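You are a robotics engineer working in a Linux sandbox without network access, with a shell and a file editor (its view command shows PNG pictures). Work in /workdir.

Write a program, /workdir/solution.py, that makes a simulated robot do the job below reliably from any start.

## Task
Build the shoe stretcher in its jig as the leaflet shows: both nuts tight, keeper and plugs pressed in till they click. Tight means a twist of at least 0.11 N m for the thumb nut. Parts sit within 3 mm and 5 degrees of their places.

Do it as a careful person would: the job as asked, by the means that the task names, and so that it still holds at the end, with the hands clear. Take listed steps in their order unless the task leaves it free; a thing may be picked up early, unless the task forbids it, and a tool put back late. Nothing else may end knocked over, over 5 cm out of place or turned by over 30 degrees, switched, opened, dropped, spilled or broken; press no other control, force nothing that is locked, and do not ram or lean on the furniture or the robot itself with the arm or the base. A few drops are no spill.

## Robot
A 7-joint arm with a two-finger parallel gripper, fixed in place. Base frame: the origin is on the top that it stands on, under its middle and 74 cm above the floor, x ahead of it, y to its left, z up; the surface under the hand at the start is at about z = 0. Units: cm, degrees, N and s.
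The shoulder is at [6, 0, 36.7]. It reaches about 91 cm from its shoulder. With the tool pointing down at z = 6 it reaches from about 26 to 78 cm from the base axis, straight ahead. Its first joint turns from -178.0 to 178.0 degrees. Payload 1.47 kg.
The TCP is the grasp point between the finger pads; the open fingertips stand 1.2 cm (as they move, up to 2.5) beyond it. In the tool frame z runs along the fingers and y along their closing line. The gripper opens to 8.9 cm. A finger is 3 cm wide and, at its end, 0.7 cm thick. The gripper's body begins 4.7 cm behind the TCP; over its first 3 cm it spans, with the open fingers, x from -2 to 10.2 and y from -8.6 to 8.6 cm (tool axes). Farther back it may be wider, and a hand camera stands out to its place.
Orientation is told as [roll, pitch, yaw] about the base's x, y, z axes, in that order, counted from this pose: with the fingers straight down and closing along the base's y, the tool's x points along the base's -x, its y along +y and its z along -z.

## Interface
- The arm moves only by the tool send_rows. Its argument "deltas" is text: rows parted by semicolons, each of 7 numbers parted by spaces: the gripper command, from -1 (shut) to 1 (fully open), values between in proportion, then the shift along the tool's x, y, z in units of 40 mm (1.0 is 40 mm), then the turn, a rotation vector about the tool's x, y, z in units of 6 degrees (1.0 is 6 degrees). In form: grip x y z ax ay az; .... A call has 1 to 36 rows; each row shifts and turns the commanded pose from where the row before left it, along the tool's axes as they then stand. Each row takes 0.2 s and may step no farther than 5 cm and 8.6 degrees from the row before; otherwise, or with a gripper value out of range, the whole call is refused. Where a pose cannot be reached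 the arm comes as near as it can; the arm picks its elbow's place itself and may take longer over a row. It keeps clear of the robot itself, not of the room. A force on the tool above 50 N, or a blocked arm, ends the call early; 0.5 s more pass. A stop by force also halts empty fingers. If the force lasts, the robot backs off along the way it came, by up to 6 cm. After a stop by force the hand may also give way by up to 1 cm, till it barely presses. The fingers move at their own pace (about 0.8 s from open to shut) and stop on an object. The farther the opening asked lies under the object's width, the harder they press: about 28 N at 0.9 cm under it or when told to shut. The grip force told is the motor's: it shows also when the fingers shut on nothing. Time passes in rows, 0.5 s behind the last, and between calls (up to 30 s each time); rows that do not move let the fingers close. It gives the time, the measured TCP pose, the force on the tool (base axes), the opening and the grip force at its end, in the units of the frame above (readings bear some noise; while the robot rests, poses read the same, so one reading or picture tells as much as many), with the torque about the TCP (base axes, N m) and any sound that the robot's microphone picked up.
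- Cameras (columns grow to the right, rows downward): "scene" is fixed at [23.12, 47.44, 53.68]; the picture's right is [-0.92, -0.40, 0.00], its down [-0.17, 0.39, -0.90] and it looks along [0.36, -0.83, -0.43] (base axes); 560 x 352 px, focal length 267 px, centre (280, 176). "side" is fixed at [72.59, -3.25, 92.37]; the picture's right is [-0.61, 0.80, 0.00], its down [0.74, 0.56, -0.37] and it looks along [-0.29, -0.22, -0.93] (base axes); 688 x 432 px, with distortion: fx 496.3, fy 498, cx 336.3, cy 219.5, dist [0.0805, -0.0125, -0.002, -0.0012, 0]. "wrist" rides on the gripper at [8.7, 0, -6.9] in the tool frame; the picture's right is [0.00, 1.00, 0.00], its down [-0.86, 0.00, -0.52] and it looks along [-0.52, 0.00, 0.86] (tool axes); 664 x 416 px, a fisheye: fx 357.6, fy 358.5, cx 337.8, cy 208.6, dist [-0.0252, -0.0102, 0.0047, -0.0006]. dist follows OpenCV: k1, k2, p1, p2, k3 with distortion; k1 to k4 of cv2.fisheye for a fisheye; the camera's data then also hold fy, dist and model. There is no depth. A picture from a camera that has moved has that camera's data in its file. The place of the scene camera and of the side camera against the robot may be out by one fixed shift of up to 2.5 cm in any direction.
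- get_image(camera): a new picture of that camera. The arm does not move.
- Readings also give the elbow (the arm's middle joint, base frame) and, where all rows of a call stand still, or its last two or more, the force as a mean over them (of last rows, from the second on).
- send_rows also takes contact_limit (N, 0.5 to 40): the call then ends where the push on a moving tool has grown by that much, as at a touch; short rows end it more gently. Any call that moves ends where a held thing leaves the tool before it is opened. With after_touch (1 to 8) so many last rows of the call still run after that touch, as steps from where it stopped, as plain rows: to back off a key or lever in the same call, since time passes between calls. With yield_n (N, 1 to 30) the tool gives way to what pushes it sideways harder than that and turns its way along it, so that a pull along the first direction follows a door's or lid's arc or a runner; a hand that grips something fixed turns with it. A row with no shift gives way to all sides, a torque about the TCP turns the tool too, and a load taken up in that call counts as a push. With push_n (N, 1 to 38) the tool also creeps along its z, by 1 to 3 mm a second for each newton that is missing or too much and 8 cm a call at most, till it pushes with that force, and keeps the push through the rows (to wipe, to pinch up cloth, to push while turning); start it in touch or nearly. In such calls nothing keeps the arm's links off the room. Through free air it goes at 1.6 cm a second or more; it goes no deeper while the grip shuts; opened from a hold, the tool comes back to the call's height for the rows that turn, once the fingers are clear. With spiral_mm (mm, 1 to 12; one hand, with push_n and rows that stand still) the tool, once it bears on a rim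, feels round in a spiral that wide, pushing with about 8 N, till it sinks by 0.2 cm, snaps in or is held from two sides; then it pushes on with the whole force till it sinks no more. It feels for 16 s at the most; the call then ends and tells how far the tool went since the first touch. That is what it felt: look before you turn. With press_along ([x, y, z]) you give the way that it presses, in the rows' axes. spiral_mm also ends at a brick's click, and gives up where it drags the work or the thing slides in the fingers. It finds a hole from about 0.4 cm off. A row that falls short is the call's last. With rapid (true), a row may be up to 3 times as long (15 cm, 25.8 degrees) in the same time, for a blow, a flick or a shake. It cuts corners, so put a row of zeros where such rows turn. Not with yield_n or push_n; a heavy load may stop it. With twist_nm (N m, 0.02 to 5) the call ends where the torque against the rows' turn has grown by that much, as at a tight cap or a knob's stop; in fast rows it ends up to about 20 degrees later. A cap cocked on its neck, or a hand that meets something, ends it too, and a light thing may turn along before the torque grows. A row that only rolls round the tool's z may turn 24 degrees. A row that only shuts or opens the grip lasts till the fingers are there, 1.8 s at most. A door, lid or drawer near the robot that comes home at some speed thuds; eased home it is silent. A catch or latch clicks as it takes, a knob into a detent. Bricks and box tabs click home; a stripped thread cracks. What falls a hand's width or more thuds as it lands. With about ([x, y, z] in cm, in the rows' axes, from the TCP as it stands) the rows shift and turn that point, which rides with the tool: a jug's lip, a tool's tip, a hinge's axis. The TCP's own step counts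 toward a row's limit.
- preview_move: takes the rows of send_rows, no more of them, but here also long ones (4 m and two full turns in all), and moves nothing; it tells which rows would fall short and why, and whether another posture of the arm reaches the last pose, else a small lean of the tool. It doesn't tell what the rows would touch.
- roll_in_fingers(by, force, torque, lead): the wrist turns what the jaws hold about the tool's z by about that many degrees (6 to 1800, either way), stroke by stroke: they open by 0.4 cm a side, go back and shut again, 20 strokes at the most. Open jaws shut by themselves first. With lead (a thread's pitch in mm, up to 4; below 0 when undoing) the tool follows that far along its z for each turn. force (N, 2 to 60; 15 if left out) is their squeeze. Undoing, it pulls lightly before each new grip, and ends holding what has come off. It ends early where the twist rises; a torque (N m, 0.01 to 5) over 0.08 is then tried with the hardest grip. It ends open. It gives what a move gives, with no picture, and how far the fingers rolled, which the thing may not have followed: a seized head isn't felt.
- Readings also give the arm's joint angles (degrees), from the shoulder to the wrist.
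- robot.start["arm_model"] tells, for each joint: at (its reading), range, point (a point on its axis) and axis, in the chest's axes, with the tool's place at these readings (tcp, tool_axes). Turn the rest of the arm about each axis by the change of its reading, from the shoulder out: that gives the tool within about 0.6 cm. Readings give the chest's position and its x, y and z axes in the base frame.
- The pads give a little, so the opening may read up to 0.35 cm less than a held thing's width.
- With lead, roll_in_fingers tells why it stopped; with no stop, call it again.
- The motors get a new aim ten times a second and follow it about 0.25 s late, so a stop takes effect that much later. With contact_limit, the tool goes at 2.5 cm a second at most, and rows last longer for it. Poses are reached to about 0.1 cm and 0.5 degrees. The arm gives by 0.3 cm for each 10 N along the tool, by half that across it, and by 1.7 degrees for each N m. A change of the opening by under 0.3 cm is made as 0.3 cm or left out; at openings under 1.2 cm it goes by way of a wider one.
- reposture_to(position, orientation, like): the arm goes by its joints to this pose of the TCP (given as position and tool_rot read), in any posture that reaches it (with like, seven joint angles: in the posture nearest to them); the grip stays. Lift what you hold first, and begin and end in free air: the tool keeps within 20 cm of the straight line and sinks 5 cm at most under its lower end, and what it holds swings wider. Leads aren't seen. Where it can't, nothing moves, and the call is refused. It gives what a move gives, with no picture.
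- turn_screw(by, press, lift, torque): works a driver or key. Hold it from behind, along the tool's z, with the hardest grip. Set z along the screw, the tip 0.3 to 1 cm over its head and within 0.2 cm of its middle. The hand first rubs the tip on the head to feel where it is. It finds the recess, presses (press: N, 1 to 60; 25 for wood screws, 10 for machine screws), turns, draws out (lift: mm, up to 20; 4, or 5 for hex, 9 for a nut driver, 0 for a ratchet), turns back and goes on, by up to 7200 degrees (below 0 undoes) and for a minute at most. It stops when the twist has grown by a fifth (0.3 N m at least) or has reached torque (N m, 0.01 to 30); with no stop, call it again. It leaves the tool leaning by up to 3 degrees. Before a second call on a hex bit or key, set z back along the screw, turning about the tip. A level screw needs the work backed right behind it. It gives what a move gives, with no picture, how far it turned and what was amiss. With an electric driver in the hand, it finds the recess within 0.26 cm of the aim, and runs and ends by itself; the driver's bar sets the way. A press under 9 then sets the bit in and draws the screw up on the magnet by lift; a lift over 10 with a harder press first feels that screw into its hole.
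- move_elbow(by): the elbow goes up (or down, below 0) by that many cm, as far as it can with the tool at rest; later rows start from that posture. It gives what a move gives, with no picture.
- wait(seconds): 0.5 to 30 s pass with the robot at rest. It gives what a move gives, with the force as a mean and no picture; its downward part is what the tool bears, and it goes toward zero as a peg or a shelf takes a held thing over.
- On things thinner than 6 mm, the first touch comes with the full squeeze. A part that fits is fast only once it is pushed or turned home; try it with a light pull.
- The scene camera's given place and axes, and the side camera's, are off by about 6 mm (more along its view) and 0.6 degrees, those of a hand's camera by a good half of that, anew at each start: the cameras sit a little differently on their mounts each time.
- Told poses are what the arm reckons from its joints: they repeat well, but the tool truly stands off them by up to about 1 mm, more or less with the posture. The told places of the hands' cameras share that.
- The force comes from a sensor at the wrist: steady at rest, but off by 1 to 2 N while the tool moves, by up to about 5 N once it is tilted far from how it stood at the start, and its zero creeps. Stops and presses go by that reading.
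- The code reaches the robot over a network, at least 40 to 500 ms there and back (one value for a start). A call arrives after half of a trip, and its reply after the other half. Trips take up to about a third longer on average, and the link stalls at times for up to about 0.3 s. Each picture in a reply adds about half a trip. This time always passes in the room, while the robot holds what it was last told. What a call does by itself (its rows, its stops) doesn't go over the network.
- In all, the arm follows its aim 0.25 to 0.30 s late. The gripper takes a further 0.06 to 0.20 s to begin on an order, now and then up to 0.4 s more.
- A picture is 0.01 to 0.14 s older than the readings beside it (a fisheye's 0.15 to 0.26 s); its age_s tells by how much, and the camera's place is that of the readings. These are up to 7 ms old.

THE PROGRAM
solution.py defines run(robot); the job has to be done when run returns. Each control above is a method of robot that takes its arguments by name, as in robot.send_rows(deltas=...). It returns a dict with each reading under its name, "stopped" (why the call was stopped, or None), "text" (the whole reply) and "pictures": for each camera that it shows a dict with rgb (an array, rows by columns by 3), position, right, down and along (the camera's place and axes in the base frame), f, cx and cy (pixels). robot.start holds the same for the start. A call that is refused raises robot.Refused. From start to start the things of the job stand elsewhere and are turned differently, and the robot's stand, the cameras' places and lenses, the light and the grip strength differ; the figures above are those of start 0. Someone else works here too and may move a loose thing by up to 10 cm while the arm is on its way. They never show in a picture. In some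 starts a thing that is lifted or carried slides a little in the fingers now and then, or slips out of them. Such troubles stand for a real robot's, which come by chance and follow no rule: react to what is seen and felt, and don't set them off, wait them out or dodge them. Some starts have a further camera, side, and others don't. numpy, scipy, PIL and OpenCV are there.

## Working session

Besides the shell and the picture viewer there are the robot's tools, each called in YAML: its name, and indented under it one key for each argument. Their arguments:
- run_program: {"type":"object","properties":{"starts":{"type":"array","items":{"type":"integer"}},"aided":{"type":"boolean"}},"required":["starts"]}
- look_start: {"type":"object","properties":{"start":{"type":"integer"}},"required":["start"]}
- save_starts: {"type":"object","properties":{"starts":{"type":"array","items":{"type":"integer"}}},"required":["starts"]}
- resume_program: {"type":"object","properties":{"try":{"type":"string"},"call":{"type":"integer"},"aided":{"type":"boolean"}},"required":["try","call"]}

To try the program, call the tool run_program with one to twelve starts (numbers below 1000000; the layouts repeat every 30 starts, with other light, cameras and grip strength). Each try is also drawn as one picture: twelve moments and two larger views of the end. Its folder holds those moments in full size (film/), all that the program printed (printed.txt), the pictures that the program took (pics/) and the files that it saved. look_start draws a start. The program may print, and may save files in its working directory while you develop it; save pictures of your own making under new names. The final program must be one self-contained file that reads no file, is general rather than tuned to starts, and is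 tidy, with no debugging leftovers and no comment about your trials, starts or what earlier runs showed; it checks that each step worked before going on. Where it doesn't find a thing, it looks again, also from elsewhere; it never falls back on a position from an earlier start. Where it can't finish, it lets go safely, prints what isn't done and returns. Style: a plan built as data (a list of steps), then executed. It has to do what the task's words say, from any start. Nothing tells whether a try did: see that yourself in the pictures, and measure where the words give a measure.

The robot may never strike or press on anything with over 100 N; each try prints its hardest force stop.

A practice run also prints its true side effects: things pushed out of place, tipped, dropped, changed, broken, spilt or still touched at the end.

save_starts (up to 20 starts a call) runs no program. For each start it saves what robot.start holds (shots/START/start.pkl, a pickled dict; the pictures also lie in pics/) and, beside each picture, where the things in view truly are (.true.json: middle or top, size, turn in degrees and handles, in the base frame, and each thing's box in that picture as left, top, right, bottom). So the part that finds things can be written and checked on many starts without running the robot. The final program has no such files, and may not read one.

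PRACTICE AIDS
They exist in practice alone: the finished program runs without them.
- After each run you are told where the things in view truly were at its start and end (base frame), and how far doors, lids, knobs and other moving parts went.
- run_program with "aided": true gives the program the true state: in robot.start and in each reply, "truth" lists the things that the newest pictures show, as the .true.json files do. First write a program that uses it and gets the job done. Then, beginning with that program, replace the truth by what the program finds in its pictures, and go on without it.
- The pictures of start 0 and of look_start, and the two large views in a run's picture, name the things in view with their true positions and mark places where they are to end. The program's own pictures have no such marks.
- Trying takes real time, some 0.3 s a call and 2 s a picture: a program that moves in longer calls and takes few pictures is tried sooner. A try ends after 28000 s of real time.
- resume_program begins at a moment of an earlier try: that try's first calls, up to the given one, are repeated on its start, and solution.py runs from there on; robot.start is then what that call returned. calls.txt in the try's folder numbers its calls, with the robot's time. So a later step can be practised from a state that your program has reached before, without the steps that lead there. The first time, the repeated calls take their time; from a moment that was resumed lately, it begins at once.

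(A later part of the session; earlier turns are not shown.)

```bash
cd /workdir/dev; cat src/80_build.py
```

```text
# ---------------------------------------------------------------- the plan

@dataclass
class Step:
    """One part to fit. `seat` gives its place from the poses of the `carriers`: the jig or earlier steps' parts.

    Heights over the seat: the part meets its guides at `entry` and is safely in them at `caught`.
    The fingers must have room at one of `drops`, the lower the better.
    """
    name: str
    shape: Shape
    carriers: tuple
    seat: callable
    finish: str
    entry: float
    caught: float
    drops: tuple = (0.0,)


def at(x, y, z):
    return lambda carrier: flat(*apply(carrier, (x, y, z)), yaw_of(carrier))


def spindle_seat(left, right, heel):
    middle = (apply(left, TOES[1].holes[1]) + apply(right, TOES[-1].holes[1])) / 2
    ahead = middle - heel[:3, 3]
    return flat(*middle[:2], POCKET_FLOOR + 3.38, math.atan2(ahead[1], ahead[0])) @ flat(-9.97, 0)


def link_seat(left, right):
    a, b = apply(left, (5.55, -0.5, 2.78)), apply(right, (5.55, 0.5, 2.78))
    return flat(*(a + b) / 2, math.atan2(b[0] - a[0], a[1] - b[1]))


JIG, LEFT, RIGHT, BACK = 'jig', 'left toe half', 'right toe half', 'heel block'
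PLAN = [
    Step(LEFT, TOES[1], (JIG,), at(6.75, 2.7, POCKET_FLOOR), 'lay', 0.4, 0.24),
    Step(RIGHT, TOES[-1], (JIG,), at(6.75, -2.7, POCKET_FLOOR), 'lay', 0.4, 0.24),
    Step(BACK, HEEL, (JIG,), at(-12.78, 0, POCKET_FLOOR), 'lay', 0.4, 0.24),
    Step('spindle', SPINDLE, (LEFT, RIGHT, BACK), spindle_seat, 'lay', 2.7, 0.35),
    Step('keeper', KEEPER, (BACK,), at(0.9, 0, 3.72), 'press', 0.95, 0.7, (-0.08, 0.4)),
    Step('toe link', LINK, (LEFT, RIGHT), link_seat, 'lay', 1.55, 0.9, (0.4,)),
    Step('left nut', NUT, (LEFT,), at(5.55, -0.5, 3.18), 'screw', 1.15, 0.75, (0.35,)),
    Step('right nut', NUT, (RIGHT,), at(5.55, 0.5, 3.18), 'screw', 1.15, 0.75, (0.35,)),
    Step('left instep plug', PLUG, (LEFT,), at(-3.03, -0.49, 3.3), 'press', 0.9, 0.72, (-0.14, 0.35)),
    Step('right instep plug', PLUG, (RIGHT,), at(-3.03, 0.49, 3.3), 'press', 0.9, 0.72, (-0.14, 0.35)),
    Step('left front plug', PLUG, (LEFT,), at(2.17, -0.1, 1.9), 'press', 0.9, 0.72, (-0.14, 0.35)),
    Step('right front plug', PLUG, (RIGHT,), at(2.17, 0.1, 1.9), 'press', 0.9, 0.72, (-0.14, 0.35)),
]
ATTEMPTS = 7
TAPS = box(*[np.linspace(-0.48, 0.48, 25)] * 2, [0])
TAP_PUSH, TAP_REACH = 11.0, 0.12
HELD_PUSH, HARDEST_PUSH = 30.0, 44.0
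NUT_TORQUE, NUT_LEAD, NUT_TRAVEL = 0.18, 0.75, 0.45
KNOB_DOWN = pose((-5.85, 0, 1.95), turn(Y * rad(-12))) @ flat(5.85, 0)  # from the spindle's seat: its rod just over the heel


def way_in(step, seat):
    """The stations on a part's way down to just over its guides, each as the motion that takes it there from its seat.

    A knob that belongs under the robot's plate comes in low, from the side.
    """
    points = apply(seat, step.shape.points)
    if step.shape is SPINDLE and under_plate(points):
        low = seat @ KNOB_DOWN @ inv(seat)
        for aside in (shifted(low, side * length * seat[:3, 1]) for length in range(3, 20) for side in (1, -1)):
            if not under_plate(apply(aside, points), 2.5):
                return np.array([shifted(aside, Z * 1.5), aside, low, pose(Z * 1.3)])
    return pose([Z * (step.entry + over) for over in (1.7, 1.0, 0.45)])


# ---------------------------------------------------------------- handling things

def squared(held, grip):
    """A thing's pose in the tool's frame once the jaws have centred it and turned it square to them."""
    if grip.around is None:
        across = held[:3, :3] @ grip.across
        swing = np.cross(across, Y * np.sign(across[1]))
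    else:
        around = held[:3, :3] @ grip.around
        swing = np.cross(around, unit(around * (1, 0, 1)))
    centre = apply(held, grip.centre)
    return pose(centre * (1, 0, 1), turn(swing)) @ shifted(held, -centre)


class Handler:
    """Picks things up and sets them down. `held` is the pose of `thing` in the tool's frame."""

    def __init__(self, robot):
        self.hand = Hand(robot)
        self.scout = Scout(self.hand)
        self.thing = self.grasp = self.held = None
        self.troubled = []

    @property
    def bench(self):
        return self.scout.bench

    def troubles_at(self, thing):
        return sum(np.linalg.norm(thing.middle - point) < 1.5 for point in self.troubled)

    def take(self, thing, grasp):
        hand, shape, self.thing, self.grasp = self.hand, thing.shape, thing, grasp
        hand.travel(shifted(grasp.pick, Z * 3.0), grasp.q_pick, self.bench.heights(), grasp.opening)
        seen, agreed = fit(shape.outlined if tilt_of(thing.pose) > rad(20) else shape, thing.pose, [hand.look()],
                           np.r_[0.06, 0.06, 0.02, 0.002, 0.002, 0.005], (0.3, 0.2, 0.12))
        if agreed < 0.3 and not self.troubles_at(thing):
            raise Trouble('the %s is no longer where it was' % shape.name)
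        if agreed >= 0.3:
            grasp.pick, thing.pose = seen @ inv(thing.pose) @ grasp.pick, seen
        hand.follow([shifted(grasp.pick, Z * 1.5)], 1.0)
        if not hand.follow([grasp.pick], 0.5, contact_limit=6) and gap(hand.pose, grasp.pick)[0] > 0.3:
            raise Trouble('the fingers do not come down round the %s' % shape.name)
        hand.set_opening(0)
        if not -0.55 < hand.opening - grasp.grip.width < 0.25:
            hand.set_opening(grasp.opening)
            raise Trouble('the fingers missed the %s' % shape.name)
        self.held = squared(inv(hand.pose) @ thing.pose, grasp.grip)
        hand.load, hand.gripped = apply(self.held, shape.points), hand.opening
        hand.rise(2.0, 1.0)

    def look_in_hand(self):
        """Measures the held thing, which may have slid in the fingers; gives the picture, with the thing left out."""
        view, shape = self.hand.look(), self.thing.shape
        swing = 0.005 if shape.size > 3.5 else 0.03
        firm, slid = (fit(shape, view.hand @ self.held, [view], spread, reaches, view.hand[:3, :3]) for spread, reaches in (
            (np.r_[0.05, 0.02, 0.05, 0.003, swing, 0.003], (0.3, 0.2, 0.12)),
            (np.r_[0.25, 0.02, 0.4, 0.003, 0.2, 0.003], (0.9, 0.6, 0.4, 0.3, 0.2, 0.12))))
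        T = slid[0] if slid[1] > firm[1] + 0.1 else firm[0]
        self.held = inv(view.hand) @ T
        self.hand.load = apply(self.held, shape.points)
        view.cover([apply(T, piece) for piece, _ in shape.pieces])
        return view

    def let_go(self, opening):
        self.thing.pose = self.hand.pose @ self.held
        self.hand.set_opening(opening)

    def set_down(self, put, q, opening):
        self.hand.travel(shifted(put, Z * 1.8), q, self.bench.heights(self.thing))
        self.hand.touch(shifted(put, -Z * 0.25), 4)
        self.let_go(opening)
        if abs(put[2, 1]) > 0.6:  # the thing rests on the lower finger
            self.hand.follow([self.hand.aim @ pose(-Z * 3.0)], 0.4)
        self.hand.rise(3.0)

    def put_aside(self, thing, next_grasp=None, waiting=()):
        """Lays a freshly measured thing on the free table, more upright if it can, and so that `next_grasp` is a good one.

        If it can't be taken, it is slid into the open, or its nearest neighbour is laid aside in its stead.
        """
        chain, heights, now = self.hand.chain, self.bench.heights(thing), tilt_of(thing.pose)
        as_it_is = min(map(tipped, thing.shape.rests), key=lambda rest: abs(tilt_of(rest) - now) - 0.02 * rest[2] @ thing.pose[2, :3])
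        for attitude in [lay for lay in map(tipped, thing.shape.lays) if tilt_of(lay) < now - rad(20)] + [as_it_is]:
            goals, choices = lay_bys(self.bench, thing, attitude, chain.shoulder), []
            ready = next_grasp and tilt_of(attitude) < rad(60 if thing.shape.size < 3.5 else 10)
            while len(goals) and len(choices) < 7:
                grasp = choose_grasp(chain, heights, thing, goals, rough=True)
                if grasp is None:
                    break
                goal = grasp.put @ inv(grasp.pick) @ thing.pose
                later = getattr(next_grasp(goal), 'cost', 99.0) if ready else 0.0
                choices.append((grasp.cost + later, grasp))
                axis = 2 if thing.shape.round else 0
                goals = goals[(goals[:, :3, axis] @ goal[:3, axis] < 0.95) & (later > 2.0)]
            if choices:
                grasp = min(choices, key=lambda choice: choice[0])[1]
                self.take(thing, grasp)
                self.set_down(grasp.put, grasp.q_put, grasp.release)
                return
        if self.nudge(thing):
            return
        apart = {other: other.distance(np.concatenate(thing.pieces())).min() for other in self.bench.movable(thing, *waiting)}
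        if min(apart.values(), default=np.inf) > 16:
            raise Trouble('no way to take the %s' % thing.shape.name)
        other = min(apart, key=apart.get)
        if self.scout.inspect(other):
            self.put_aside(other, waiting=(thing, *waiting))

    def nudge(self, thing):
        """Slides a hemmed-in small thing into the open with the shut fingertips; tells whether there is a way to."""
        hand, bench, self.thing = self.hand, self.bench, thing
        push = thing.shape.size < 3.5 and choose_nudge(hand.chain, bench.heights(thing), thing, yaw_of(bench.jig))
        if push:
            tool, q, shift = push
            hand.travel(shifted(tool, Z * 3.0), q, bench.heights(), 0.0)
            if not hand.touch(tool, 6, 0.5) or gap(hand.pose, tool)[0] < 0.3:
                hand.touch(shifted(hand.aim, shift), 10, 0.5)
            thing.pose = shifted(thing.pose, (hand.pose - tool)[:3, 3] * (1, 1, 0))
            hand.follow([shifted(hand.aim, -0.3 * unit(shift))])
            hand.rise(3.0)
        return bool(push)

    def free_hand(self):
        """Puts what the hand holds back where it came from, or else down where it is, and lifts the hand."""
        hand = self.hand
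        try:
            hand.rise(3.5)
            if hand.gripped:
                self.set_down(self.grasp.pick, self.grasp.q_pick, self.grasp.opening)
        except Trouble:
            if hand.gripped:
                hand.gripped = 0.0
                hand.touch(shifted(hand.aim, -Z * hand.aim[2, 3]), 4)
                self.let_go(hand.opening + 0.8)
                hand.rise(3.5)

    def recover(self):
        """After a trouble: frees the hand, forgets where the thing in work was, and looks round there and where it happened."""
        places = [self.hand.pose[:3, 3] * (1, 1, 0)]
        self.free_hand()
        bench, thing, self.thing = self.bench, self.thing, None
        if thing and thing in bench.things and not thing.fitted:
            self.troubled.append(thing.middle)
            bench.things.remove(thing)
            places = np.array([thing.middle * (1, 1, 0)] + places)
            for spot in places[thinned(places, 8.0)]:
                views = self.scout.pictures(spot, 2, (30, 36, 43), (25, 15, 35, 45))
                bench.notice_big(views)
                bench.notice_small(views, spot, 12)


# ---------------------------------------------------------------- doing the steps

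class Builder(Handler):
    """Carries out the plan's steps. `fitted` holds each step's part from when it is in its guides."""

    def __init__(self, robot):
        super().__init__(robot)
        self.fitted = {}

    def seat(self, step):
        return step.seat(*(self.bench.jig if name == JIG else self.fitted[name].pose for name in step.carriers))

    def remeasure(self, names, views, shift):
        """Refines the poses of the jig or of wooden parts in their pockets, which may have moved by about `shift`."""
        for name in names:
            if name == JIG:
                self.bench.jig = fit_jig(views, self.bench.jig, (0.2, 0.12))
            else:
                part = self.fitted[name]
                T = fit(self.bench.exposed(part), part.pose, views, shift * np.r_[1, 1, 0.7, 1e-3, 1e-3, 0.06], (0.3, 0.2, 0.12))[0]
                part.pose = flat(*T[:2, 3], POCKET_FLOOR, yaw_of(T))

    def grasp_for(self, step, thing, *ignored):
        heights, seat = self.bench.heights(thing, *ignored), self.seat(step)
        goals, via = equivalents(step.shape, seat), [motion for motion in way_in(step, seat) if tilt_of(motion) > 0.01]
        grasps = [choose_grasp(self.hand.chain, heights, thing, goals, drop=drop, lean=rad(40), via=via) for drop in step.drops]
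        return min(filter(None, grasps), key=lambda grasp: grasp.cost + 1.5 * grasp.drop, default=None)

    def litter(self, step):
        """Loose parts that are in a step's way: all that lie on the jig while the big parts go in, later those on the seat."""
        seat = Thing(step.shape, self.seat(step))
        return [thing for thing in self.bench.on_jig() if thing.shape is not step.shape and self.troubles_at(thing) < 2
                and (step.shape.size > 3.5 or seat.distance(thing.middle) < thing.shape.size)]

    def prepare(self, step):
        """Clears what is in the way and brings the step's part where it can be taken; gives the part and the grasp."""
        for _ in range(12):
            litter = self.litter(step)
            if litter:
                if self.scout.inspect(litter[0]) and litter[0] in self.litter(step):
                    self.put_aside(litter[0])
                continue
            thing = self.scout.find(step.shape, lambda things: min(things, key=self.troubles_at))
            if self.troubles_at(thing) % 3 == 2 and thing.shape is not LINK and self.nudge(thing):
                continue
            grasp = self.grasp_for(step, thing)
            if grasp:
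                return thing, grasp
            others = self.bench.movable(thing)
            grasp = self.grasp_for(step, thing, *others)
            if grasp:
                points = apply(np.array([grasp.pick, grasp.put]), np.r_[finger_points(grasp.opening), body_points(grasp.opening)])
                other = min(others, key=lambda other: other.distance(points.reshape(-1, 3)).min())
                if self.scout.inspect(other):
                    self.put_aside(other, waiting=(thing,))
            else:
                self.put_aside(thing, lambda goal: self.grasp_for(step, Thing(thing.shape, goal), thing))
        raise Trouble('the %s cannot be got at' % step.name)

    def slide_in(self, step, put):
        """Lowers a big part, and feels round with it if it stops short; tells whether it is in its guides."""
        hand = self.hand
        hand.touch(shifted(put, -Z * 0.25))
        if hand.pose[2, 3] - put[2, 3] > step.caught:
            hand.feel_round()
        return hand.pose[2, 3] - put[2, 3] < step.caught + 0.05

    def tap_in(self, step, put):
        """Pushes a small part down at the likeliest spot round its place, then at the next, till it sinks into its guides."""
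        hand, touches, ends = self.hand, [], []
        nearby = np.linalg.norm(TAPS[:, None] - TAPS, axis=2) < TAP_REACH + 0.03
        sunk, safe = 0.0, step.caught - 0.1
        for _ in range(12):
            chance = np.exp(-0.5 * (TAPS ** 2).sum(1) / 0.16 ** 2)
            for end in ends:
                chance[np.linalg.norm((TAPS - end)[:, :2], axis=1) < TAP_REACH] *= 10 if end[2] < sunk else 0.1
            spot = shifted(put, TAPS[(nearby @ chance).argmax()])
            hand.follow([shifted(spot, Z * (max(touches, default=step.entry) + 0.4))], 0.5)
            hand.touch(shifted(spot, -Z * 0.25), step=0.15)
            touches.append(hand.pose[2, 3] - put[2, 3])
            if not safe < touches[-1] < step.entry + 0.5:
                return touches[-1] <= safe
            ends.append(hand.bear_down(TAP_PUSH, put[2, 3] + safe)[1] - put[:3, 3])
            sunk = max(np.percentile(touches, 70) - 0.55 * (step.entry - step.caught), safe)
            if ends[-1][2] < sunk or hand.clicked:
                return True
            hand.rise(0.5)
        return False

    def insert(self, step):
        """Brings the held part into its guides; gives the tool's pose for the part in its seat."""
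        hand = self.hand
        start = way_in(step, self.seat(step))[0] @ self.grasp.put
        hand.travel(start, hand.chain.solve(start[None], self.grasp.q_put)[0][0], self.bench.heights(self.thing))
        for _ in range(3):
            self.remeasure(step.carriers, [self.look_in_hand()], 0.08)
            seat = self.seat(step)
            put = nearest_like(step.shape, seat, hand.pose @ self.held) @ inv(self.held)
            if gap(put, self.grasp.put)[1] > rad(25):
                raise Trouble('the %s has turned in the fingers' % step.name)
            way = way_in(step, seat) @ put
            hand.follow(way[1:], 0.7, rad(3))
            if (self.slide_in if step.shape.size > 3.5 else self.tap_in)(step, put):
                return put
            hand.rise(0.6)
            hand.follow(way[::-1], 1.0, rad(3))
        raise Trouble('the %s does not go into its place' % step.name)

    def place(self, step):
        """Fetches a step's part and leaves it in its guides, pressed in if that is asked and the fingers have room."""
        self.take(*self.prepare(step))
        put = self.insert(step)
        if step.finish == 'press':
            self.hand.bear_down(HELD_PUSH, put[2, 3] + self.grasp.drop - 0.02)
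        self.let_go(self.grasp.release)
        self.thing.fitted, self.fitted[step.name] = True, self.thing
        self.thing.home = step.finish == 'lay' or step.finish == 'press' and self.hand.clicked
        self.hand.rise(3.0)

    def press(self, step, part):
        """Presses a part that stands in its holes with the shut fingertips; tells whether it is felt to be home."""
        hand, seat = self.hand, self.seat(step)
        top = np.r_[part.middle[:2], seat[2, 3] + step.shape.points[:, 2].max()]
        tool, q = choose_push(hand.chain, self.bench.heights(part), top, seat[:3, 1])
        hand.travel(shifted(tool, Z * 2.4), q, self.bench.heights())
        hand.set_opening(0)
        hand.touch(shifted(tool, -Z * 0.35))
        part.presses, proud, home = part.presses + 1, hand.pose[2, 3] - tool[2, 3], False
        if proud < step.entry + 0.05:
            load = hand.bear_down(HARDEST_PUSH, tool[2, 3] - 0.4)[0]
            home = hand.clicked or load > HARDEST_PUSH - 5 and proud < 0.2
        hand.rise(3.0)
        return home

    def screw(self, step, part):
        """Runs a nut that stands on its stud down, and tells whether it is tight."""
        hand, seat, grip = self.hand, self.seat(step), NUT.grips[0]
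        height = np.clip(part.middle[2] - 0.5 - seat[2, 3], 0, NUT_TRAVEL)
        point = np.r_[part.middle[:2], seat[2, 3] + 0.2 + tip_depth(grip.width)]
        tools = pose(point, hand_axes(HEADINGS))
        q, costs = arm_cost(hand.chain, tools, grip.width, self.bench.heights())
        best = (costs + abs(q[:, 6])).argmin()
        hand.travel(shifted(tools[best], Z * 3.0), q[best], self.bench.heights(), grip.width + 1.2)
        stops = 0
        for _ in range(7):
            upright = pose(point + Z * height, hand_axes(yaw_of(hand.pose @ pose(rotation=DOWN))))
            hand.follow([upright], 0.5, contact_limit=6)
            rolled, tight = hand.roll(720, NUT_TORQUE, NUT_LEAD)
            height = max(height - 0.1 * NUT_LEAD * rolled / 360, 0)
            stops = stops + 1 if tight and rolled < 30 else int(tight)
            if stops == 2 or not (rolled or tight):
                break
        hand.rise(3.0)
        hand.unwind()
        return stops == 2

    def in_seat(self, step, like, views):
        """Measures a step's part near its seat: its pose, the seat's, whether it is in its guides, and whether it is down."""
        self.remeasure([name for name in step.carriers if name != JIG], views, 0.15)
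        shape, big = step.shape, step.shape.size > 3.5
        seat = nearest_like(shape, self.seat(step), like)
        T, agreed = fit(shape, seat, views, np.r_[0.5, 0.5, 0.5, [0.02 if big else 0.1] * 3])
        off = apply(T, shape.centre) - apply(seat, shape.centre)
        return T, seat, agreed > 0.45 and np.linalg.norm(off[:2]) < 0.3 and gap(T, seat)[1] < rad(4 if big else 12), off[2] < 0.27

    def check(self, step):
        """Looks at a step's part, and raises Trouble unless it is home in its seat."""
        part, views = self.fitted[step.name], []
        for distances, slants in (((18, 22, 27), (35, 25, 45)), ((24, 28, 32), (45, 20, 55))):
            views += self.scout.pictures(part.middle, 2, np.add(distances, step.shape.size / 2), slants)
            T, seat, guided, down = self.in_seat(step, part.pose, views)
            if guided and down and part.home:
                part.pose = flat(*T[:2, 3], POCKET_FLOOR, yaw_of(T)) if step.shape in LEAST_SCORE else seat
                return
            if guided and not part.home:
                break
        if part.home and step.finish != 'lay' and not guided:
            return
        part.pose, part.home, self.thing = T, False, part
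        if not guided or step.finish == 'lay' or part.presses >= 2:
            part.fitted, part.presses = False, 0
            del self.fitted[step.name]
        raise Trouble('the %s is not home' % step.name)

    def adopt(self, step):
        """Looks whether a missing part already stands in its guides; if so, notes it as fitted."""
        seat = self.seat(step)
        views = self.scout.pictures(apply(seat, step.shape.centre), 3, np.add((20, 24, 28), step.shape.size / 2), (35, 25, 45))
        T, _, guided, _ = self.in_seat(step, seat, views)
        if guided:
            self.fitted[step.name] = Thing(step.shape, T, fitted=True, home=step.finish == 'lay')
            self.bench.things.append(self.fitted[step.name])
        return guided

    def do(self, step):
        try:
            if step.name not in self.fitted:
                self.place(step)
        except Missing:
            if not self.adopt(step):
                raise
        part = self.fitted[step.name]
        if not part.home:
            part.home = {'press': self.press, 'screw': self.screw}[step.finish](step, part)
        self.check(step)

    def persist(self, action):
        """Tries an action until it works; gives the last trouble if it never does."""
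        for _ in range(ATTEMPTS):
            try:
                return action()
            except (Trouble, self.hand.robot.Refused) as trouble:
                last = trouble
            with suppress(Trouble, self.hand.robot.Refused):
                self.recover()
        return last


def run(robot):
    builder, left = Builder(robot), list(PLAN)
    trouble = builder.persist(builder.scout.survey)
    while left and not trouble:
        trouble = builder.persist(lambda: builder.do(left[0]))
        left = left if trouble else left[1:]
    builder.free_hand()
    builder.hand.rise(6.0)
    if trouble:
        print('Stopped: %s. Not done: %s.' % (trouble, ', '.join(step.name for step in left)))
    else:
        print('The shoe stretcher is built.')
```

```bash
cd /workdir/dev; cat src/00_head.py src/55_bench.py src/70_eye.py
```

```text
"""Builds the shoe stretcher in its jig. Units: cm, N and, inside the program, radians."""
import math
from contextlib import suppress
from dataclasses import dataclass, field, replace
from functools import cached_property

import cv2
import numpy as np
from scipy import ndimage
from scipy.optimize import least_squares
from scipy.spatial import ConvexHull
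from scipy.spatial.transform import Rotation

X, Y, Z = np.eye(3)
DOWN = np.diag([-1.0, 1.0, -1.0])
rad = np.radians


class Trouble(Exception):
    """A step did not work as planned."""


class Missing(Trouble):
    """A part is nowhere to be seen."""


def unit(v):
    v = np.asarray(v, float)
    return v / np.maximum(np.linalg.norm(v, axis=-1, keepdims=True), 1e-12)


def turn(rotvec):
    return Rotation.from_rotvec(rotvec).as_matrix()


def turn_of(matrix):
    return Rotation.from_matrix(matrix).as_rotvec()


def wrap(angle):
    return (angle + np.pi) % (2 * np.pi) - np.pi


def pose(position=(0, 0, 0), rotation=np.eye(3)):
    """A 4 x 4 pose, or a stack of them."""
    position, rotation = np.asarray(position, float), np.asarray(rotation, float)
    out = np.zeros(np.broadcast_shapes(position.shape[:-1], rotation.shape[:-2]) + (4, 4))
    out[..., :3, :3], out[..., :3, 3], out[..., 3, 3] = rotation, position, 1.0
    return out


def flat(x, y, z=0.0, yaw=0.0):
    return pose((x, y, z), turn(Z * yaw))


def inv(T):
    back = np.swapaxes(T[..., :3, :3], -1, -2)
    return pose(-(back @ T[..., :3, 3:])[..., 0], back)


def apply(T, points):
    return np.asarray(points, float) @ np.swapaxes(T[..., :3, :3], -1, -2) + (
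        T[:3, 3] if T.ndim == 2 else T[..., None, :3, 3])


def shifted(T, by):
    return pose(T[..., :3, 3] + by, T[..., :3, :3])


def yaw_of(T):
    return np.arctan2(T[..., 1, 0], T[..., 0, 0])


def tilt_of(T):
    return np.arccos(np.clip(T[..., 2, 2], -1, 1))


def gap(A, B):
    """Distance and angle between two poses."""
    return np.linalg.norm(A[:3, 3] - B[:3, 3]), np.linalg.norm(turn_of(A[:3, :3].T @ B[:3, :3]))


def between(A, B, share):
    """Poses on the straight way from A to B."""
    share = np.asarray(share, float)[:, None]
    return pose(A[:3, 3] + share * (B[:3, 3] - A[:3, 3]), A[:3, :3] @ turn(share * turn_of(A[:3, :3].T @ B[:3, :3])))


def hand_axes(yaw, pitch=0.0, roll=0.0):
    """Tool axes: fingers down, pitched (above 0 lifts the camera), rolled, then turned about the vertical."""
    yaw, pitch, roll = (np.asarray(a, float)[..., None] for a in (yaw, pitch, roll))
    return turn(yaw * Z) @ turn(roll * X) @ turn(pitch * Y) @ DOWN


def box(x, y, z):
    return np.array([(a, b, c) for a in x for b in y for c in z], float)


def ring(radius, z, count=16, at=(0, 0)):
    angle = np.arange(count) * 2 * np.pi / count
    return np.c_[at[0] + radius * np.cos(angle), at[1] + radius * np.sin(angle), np.full(count, z)]


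def prism(polygon, low, high):
    return np.array([(x, y, z) for z in (low, high) for x, y in np.asarray(polygon)[:, :2]], float)


def turned(*levels, count=20, at=(0, 0)):
    """A round piece about an upright axis, from (radius, z) pairs."""
    return np.concatenate([ring(radius * 1.005, z, count, at) for radius, z in levels])


# ---------------------------------------------------------------- what is known of the bench

SMALL = {'red': [SLEEVE], 'steel': [LINK], 'brass': [NUT, KEEPER, SPACER], 'black': [PLUG, KNURLED_NUT]}
LEAST_SCORE = {HEEL: 4.8, TOES[1]: 4.4, TOES[-1]: 4.4}


@dataclass(eq=False)
class Thing:
    shape: Shape
    pose: np.ndarray
    score: float = 0.0
    fitted: bool = False
    home: bool = False
    presses: int = 0

    @property
    def middle(self):
        return apply(self.pose, self.shape.centre)

    def pieces(self, but=()):
        return [apply(self.pose, piece) for k, (piece, _) in enumerate(self.shape.pieces) if k not in but]

    def distance(self, points):
        """How far points lie from the thing's box."""
        local, corners = apply(inv(self.pose), points), self.shape.points
        return np.linalg.norm(local - np.clip(local, corners.min(0), corners.max(0)), axis=-1)


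class Bench:
    """The jig, the fixtures round it and the things that lie about."""

    def __init__(self, jig, board, leaflet):
        self.jig, self.board, self.leaflet, self.things = jig, board, leaflet, []
        self.ground = Heights()
        self.ground.add(apply(jig, prism(JIG_OUTLINE, 0, JIG_TOP)))
        for pocket in POCKETS:
            self.ground.add(apply(jig, prism(pocket, 0, 0)), POCKET_FLOOR, sunk=True)
        for piece, _ in BOARD.pieces:
            self.ground.add(apply(board, piece))
        for hole in BOARD.holes:
            self.ground.add(apply(board, hole + ring(0.45, 0, 8)), 1.0, sunk=True)
        self.fixtures = self.ground.plus(robot_stand() + leaflet_steps(leaflet) + [apply(jig, piece) for piece in NEXT_JOB + [WALL]])

    def greys(self):
        """Pieces that cover the jig's pockets and the leaflet, which in the shade look much like a plug."""
        return ([apply(self.jig, prism(pocket, POCKET_FLOOR, JIG_TOP)) for pocket in POCKETS]
                + [apply(self.leaflet, box((x, x + 3), ys, [0]) @ LEAN.T) for x in range(-21, 21, 3) for ys in ((0, 4), (4, 10))])

    @property
    def floor(self):
        """What a loose thing may rest on."""
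        return self.ground.plus(piece for thing in self.things if thing.fitted for piece in thing.pieces())

    def heights(self, *without):
        return self.fixtures.plus(piece for thing in self.things if thing not in without for piece in thing.pieces())

    def exposed(self, thing):
        """A thing's shape with only those marks that no part fitted to it covers."""
        covers = [apply(inv(thing.pose) @ t.pose, t.shape.points) for t in self.things if t.fitted and t.shape not in LEAST_SCORE]

        def free(point):
            return all(np.linalg.norm(points - point, axis=1).min() > 1.1 for points in covers)

        return replace(thing.shape, holes=[hole for hole in thing.shape.holes if free(hole)],
                       pieces=[(piece, colour if free(piece.mean(0)) else None) for piece, colour in thing.shape.pieces])

    def holds(self, points):
        """Whether points lie in this job's part of the bench."""
        x, y, _ = apply(inv(self.jig), points).T
        along, behind, _ = apply(inv(self.leaflet), points).T
        return (x > -48.5) & (x < 45.5) & (y > -33) & (y < 43) & ((behind < 0) | (abs(along) > 21))

    def loose(self, *shapes):
        return sorted((t for t in self.things if t.shape in shapes and not t.fitted), key=lambda t: -t.score)

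    def movable(self, *but):
        """The loose parts of this job."""
        return [thing for thing in self.things if thing.shape.grips and not thing.fitted and thing not in but]

    def on_jig(self):
        """The loose parts that lie on the jig or over it, the biggest first."""
        def over(thing):
            x, y, _ = apply(inv(self.jig) @ thing.pose, thing.shape.points).T
            return ((abs(x) < 16.8) & (abs(y) < 5.8)).any()

        return sorted(filter(over, self.movable()), key=lambda t: -t.shape.size)

    def things_at(self, point):
        return [thing for thing in self.things if thing.shape not in (SPINDLE, LINK) and thing.distance(point) < 0.25]

    def scene(self, colour):
        """The surroundings in which to look for loose small things of a colour."""
        others = [thing for thing in self.things if thing.fitted or thing.shape not in SMALL[colour]]
        hidden = [piece for thing in others for piece, (_, own) in zip(thing.pieces(), thing.shape.pieces)
                  if own == colour or own == 'steel' and colour == 'black' or own and thing.shape is SPINDLE]
        return Scene(self.floor, self.heights(*(t for t in self.things if t.shape not in LEAST_SCORE)), hidden)

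    def woodwork(self, but=None):
        """The surroundings in which to look for a wooden thing by its outline."""
        others = [thing for thing in self.things if thing is not but and (thing.shape in LEAST_SCORE or thing.shape is SPINDLE)]
        hidden = [piece for thing in others + [Thing(BOARD, self.board)] for piece in thing.pieces()]
        return Scene(self.floor, self.heights(*(thing for thing in self.things if thing not in others)), hidden)

    def notice_big(self, views, least=1.05):
        """Adds the spindle, the toe halves and the heel block where they are not known and the pictures show them.

        A wooden part that does not show its holes has to score `least` by its outline.
        """
        known = [thing.shape for thing in self.things]
        if not views:
            return
        if SPINDLE not in known:
            T, agreed = find_spindle(views, self.holds)
            if agreed > 0.35:
                self.things.append(Thing(SPINDLE, T, agreed))
        for shapes in ([toe for toe in TOES.values() if toe not in known], [HEEL] * (HEEL not in known)):
            for score, shape, T in find_by_holes(shapes, views, self.floor, self.holds) if shapes else []:
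                if score > LEAST_SCORE[shape] and not self.loose(shape) and not self.things_at(apply(T, shape.centre)):
                    self.things.append(Thing(shape, T, score))
        while missing := [shape for shape in LEAST_SCORE if all(thing.shape is not shape for thing in self.things)]:
            scene = self.woodwork()
            spots = timber_spots(views, scene.hidden)
            found = [Thing(shape, *find_by_outline(shape, spot, [view for view in views if view.sees(spot)], scene))
                     for spot in spots[self.holds(spots)] for shape in missing]
            if all(thing.score < least for thing in found):
                break
            self.things.append(max(found, key=lambda thing: thing.score))

    def notice_small(self, views, centre=None, radius=np.inf, but=None):
        """Renews the loose small things round a centre from the pictures; without a centre, only adds to them."""
        def wanted(points):
            return self.holds(points) & (True if centre is None else np.linalg.norm((points - centre)[:, :2], axis=1) < radius)

        if not views:
            return
        if centre is not None:
            heights, eyes = self.heights(), np.array([view.eye for view in views])
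            for thing in self.loose(*sum(SMALL.values(), [])):
                top = thing.middle + Z * 0.5
                if (thing is not but and wanted(top[None])[0] and all(view.sees(top + ring(1.2, 0, 4)).all() for view in views)
                        and in_sight(heights, top, eyes, 1.6).all()):
                    self.things.remove(thing)
        for colour, shapes in SMALL.items():
            for shape, T, agreed in spot_small(shapes, views, self.scene(colour), wanted):
                middle = apply(T, shape.centre)
                if not self.things_at(middle) and all(np.linalg.norm(t.middle - middle) > 1.3 for t in self.things):
                    self.things.append(Thing(shape, T, agreed))


# ---------------------------------------------------------------- looking for things

SEARCH_SPOTS = [(-25, 8), (0, 8), (25, 8), (22, -17), (-24, -16), (-32, 28), (32, 28), (0, -19), (-44, 4), (0, 18)]
UNDER_PLATE = np.array([(11, 19, 3), (11, -10, 3), (-2, 19, 3), (-2, -10, 3), (11, 5, 3)], float)


class Scout:
    """Takes pictures with the hand's camera and keeps the bench's record up to date."""

    def __init__(self, hand):
        self.hand, self.bench, self.dismissed = hand, None, []

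    def peer(self, point, heights, distances, slants, others=()):
        """A picture of a point, from the first distance and slant if possible, and from another side than `others`."""
        hand = self.hand
        tools = np.concatenate([hand.camera_poses(point, distance, rad(slants), HEADINGS) for distance in distances])
        costs = np.repeat(0.25 * np.arange(len(distances)), len(tools) // len(distances))
        costs += np.tile(0.3 * np.arange(len(slants)), len(tools) // len(slants))
        eyes = apply(tools, [CAMERA_MOUNT[:3, 3]])[:, 0]
        for other in others:
            along = unit(eyes - point) @ unit(other.eye - point)
            costs += 4 * np.maximum(along - np.cos(rad(1.1 * slants[0] + 10)), 0)
        q, reached = hand.chain.solve(tools)
        costs += 0.08 * abs(q - hand.joints).sum(1) + 2.0 * ~in_sight(heights, point, eyes, 1.6) + 2 * np.maximum(abs(q[:, 6]) - 2.5, 0)
        costs += 2 * np.maximum(-q[:, 1], 0) + (1.5 * ~in_sight(self.bench.ground, point, eyes, 0.5) if self.bench else 0)
        costs += 5 * behind_stand(eyes[:, None], point + ring(3.0, 1.0, 6)).mean(1)
        free = np.flatnonzero(reached)
        free = free[hand.clearance(tools[free], q[free], heights, FULL_OPENING) > 1.5] if len(free) else free
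        best = free[np.argsort(costs[free])]
        for plan, k in [(hand.route, k) for k in best[:6]] + [(hand.detour, k) for k in best[:1]]:
            if plan(tools[k], q[k], heights) is not None:
                hand.travel(tools[k], q[k], heights, FULL_OPENING)
                return hand.look()
        return None

    def pictures(self, point, count, distances, slants, heights=None):
        views, heights = [], heights or self.bench.heights()
        for _ in range(count):
            view = self.peer(point, heights, distances, slants, views)
            views += [view] if view else []
        return views

    def overview(self, point, heights=None):
        return self.pictures(point, 1, (43, 48, 36), (0, 10, 20, 30, 40, 50), heights)

    def peek(self, point):
        return self.pictures(point, 2, (26, 30, 22), (55, 45, 65, 35))

    def survey(self):
        """Finds the jig, the board and the leaflet, sets the camera right, and notes what lies about."""
        hand, unknown = self.hand, Heights(27.5).plus(robot_stand())
        hand.rise(max(32 - hand.pose[2, 3], 0.5))
        views, jig, ahead = [], None, hand.chain.azimuth(hand.pose)
        for swing in (0, -0.8, 0.8, -1.6, 1.6, 0.4, -0.4):
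            if jig is None:
                views += self.overview(hand.chain.shoulder * (1, 1, 0) + 45 * turn(Z * (ahead + swing))[:, 0], unknown)
                jig = spot_jig(views)
        if jig is None:
            raise Trouble('the jig is not to be seen')
        unknown.add(apply(jig, WALL))
        for x, y in SEARCH_SPOTS[:3]:
            views += self.overview(apply(jig, (x, y, 0)), unknown)
        jig = calibrate(views, jig, hand.lens)
        board = find_fixture(BOARD, jig, views, np.arange(0, 14, 0.7), np.arange(12, 19, 0.5))
        leaflet = find_fixture(LEAFLET, jig, views, np.arange(-12, 8, 1.0), np.arange(20, 30, 0.5))
        if board is None or leaflet is None:
            raise Trouble('the parts board or the leaflet is not to be seen')
        cautious = Bench(jig, board, leaflet).fixtures
        cautious.cells = np.maximum(cautious.cells, 5.5)
        close = self.pictures(apply(jig, (0, 0, JIG_TOP)), 2, (21, 24, 28), (20, 10, 30), cautious)
        views += close
        self.bench = Bench(calibrate(views, jig, hand.lens), board, leaflet)
        hand.lens.greys = self.bench.greys()
        self.bench.notice_big(views)
        self.bench.notice_small(views)

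    def inspect(self, thing):
        """Measures a loose thing from close by and tells whether it is there; forgets it if not."""
        bench, point = self.bench, thing.middle

        def near(points):
            return thing.distance(points) < 2.5

        if thing.shape is SPINDLE:
            views = self.pictures(point, 2, (24, 28, 34), (30, 20, 40, 50))
            T, score = find_spindle(views, near) if views else (None, 0)
            shape, found = SPINDLE, score > 0.35
        elif thing.shape in LEAST_SCORE:
            views = self.pictures(point, 2, (20, 24, 30), (25, 15, 35, 45, 55))
            kin = [HEEL] if thing.shape is HEEL else list(TOES.values())
            score, shape, T = (views and find_by_holes(kin, views, bench.floor, near) or [(0, thing.shape, None)])[0]
            found = score > LEAST_SCORE[shape]
            if not found and find_by_outline(thing.shape, point, views, bench.woodwork(thing))[1] > 0.55:
                views += self.pictures(point, 3, (21, 25, 30), (52, 42, 32))
                shape, (T, score) = thing.shape, find_by_outline(thing.shape, point, views, bench.woodwork(thing))
                found = score > 0.72
        else:
            slants = (30, 20, 40, 50) if thing.shape is LINK else (57, 48, 38, 28)
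            views = self.pictures(point, 2, (16, 19, 23, 28), slants)
            colour = thing.shape.colour
            shape, T, score = find_small(SMALL[colour], point, views, bench.scene(colour), fine=True)
            twins = [other for other in bench.things_at(apply(T, shape.centre)) if other is not thing] if shape else []
            found = score > 0.4 and not any(other.fitted or other.shape in LEAST_SCORE for other in twins)
            bench.things = [other for other in bench.things if not (found and other in twins)]
        if found:
            T = levelled(shape, T, views, bench.floor) if shape in LEAST_SCORE else settled(shape, T, bench.floor)
            thing.shape, thing.pose, thing.score = shape, T, score
        else:
            bench.things.remove(thing)
        if views:
            bench.notice_small(views, point, thing.shape.size + 5, but=thing)
        return found

    def find(self, shape, choose):
        """A loose thing of this shape, freshly measured. Looks about until it has one."""
        bench = self.bench
        overviews = [(self.overview, apply(bench.jig, (x, y, 0))) for x, y in SEARCH_SPOTS]
        looks = overviews[3:] + overviews[:3] + [(self.peek, spot) for spot in UNDER_PLATE[bench.holds(UNDER_PLATE)]] + overviews[3:]
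        while looks:
            doubts = {thing: sum(thing.distance(point) < 0.3 for point in self.dismissed) for thing in bench.loose(shape)}
            fewest = min(doubts.values(), default=2)
            if fewest < 2 and len(self.dismissed) < 25:
                thing = choose([thing for thing in doubts if doubts[thing] == fewest])
                point = thing.middle
                if self.inspect(thing) and thing.shape is shape:
                    return thing
                self.dismissed.append(point)
                looks.insert(0, (self.overview, point * (1, 1, 0)))
            elif shape in LEAST_SCORE:
                bench.things = [thing for thing in bench.things if thing not in doubts]
            look, spot = looks.pop(0)
            views = look(spot)
            bench.notice_big(views, 1.05 if len(looks) > 7 else 0.6)
            bench.notice_small(views)
        self.dismissed.clear()
        raise Missing('no %s to be found' % shape.name)
```

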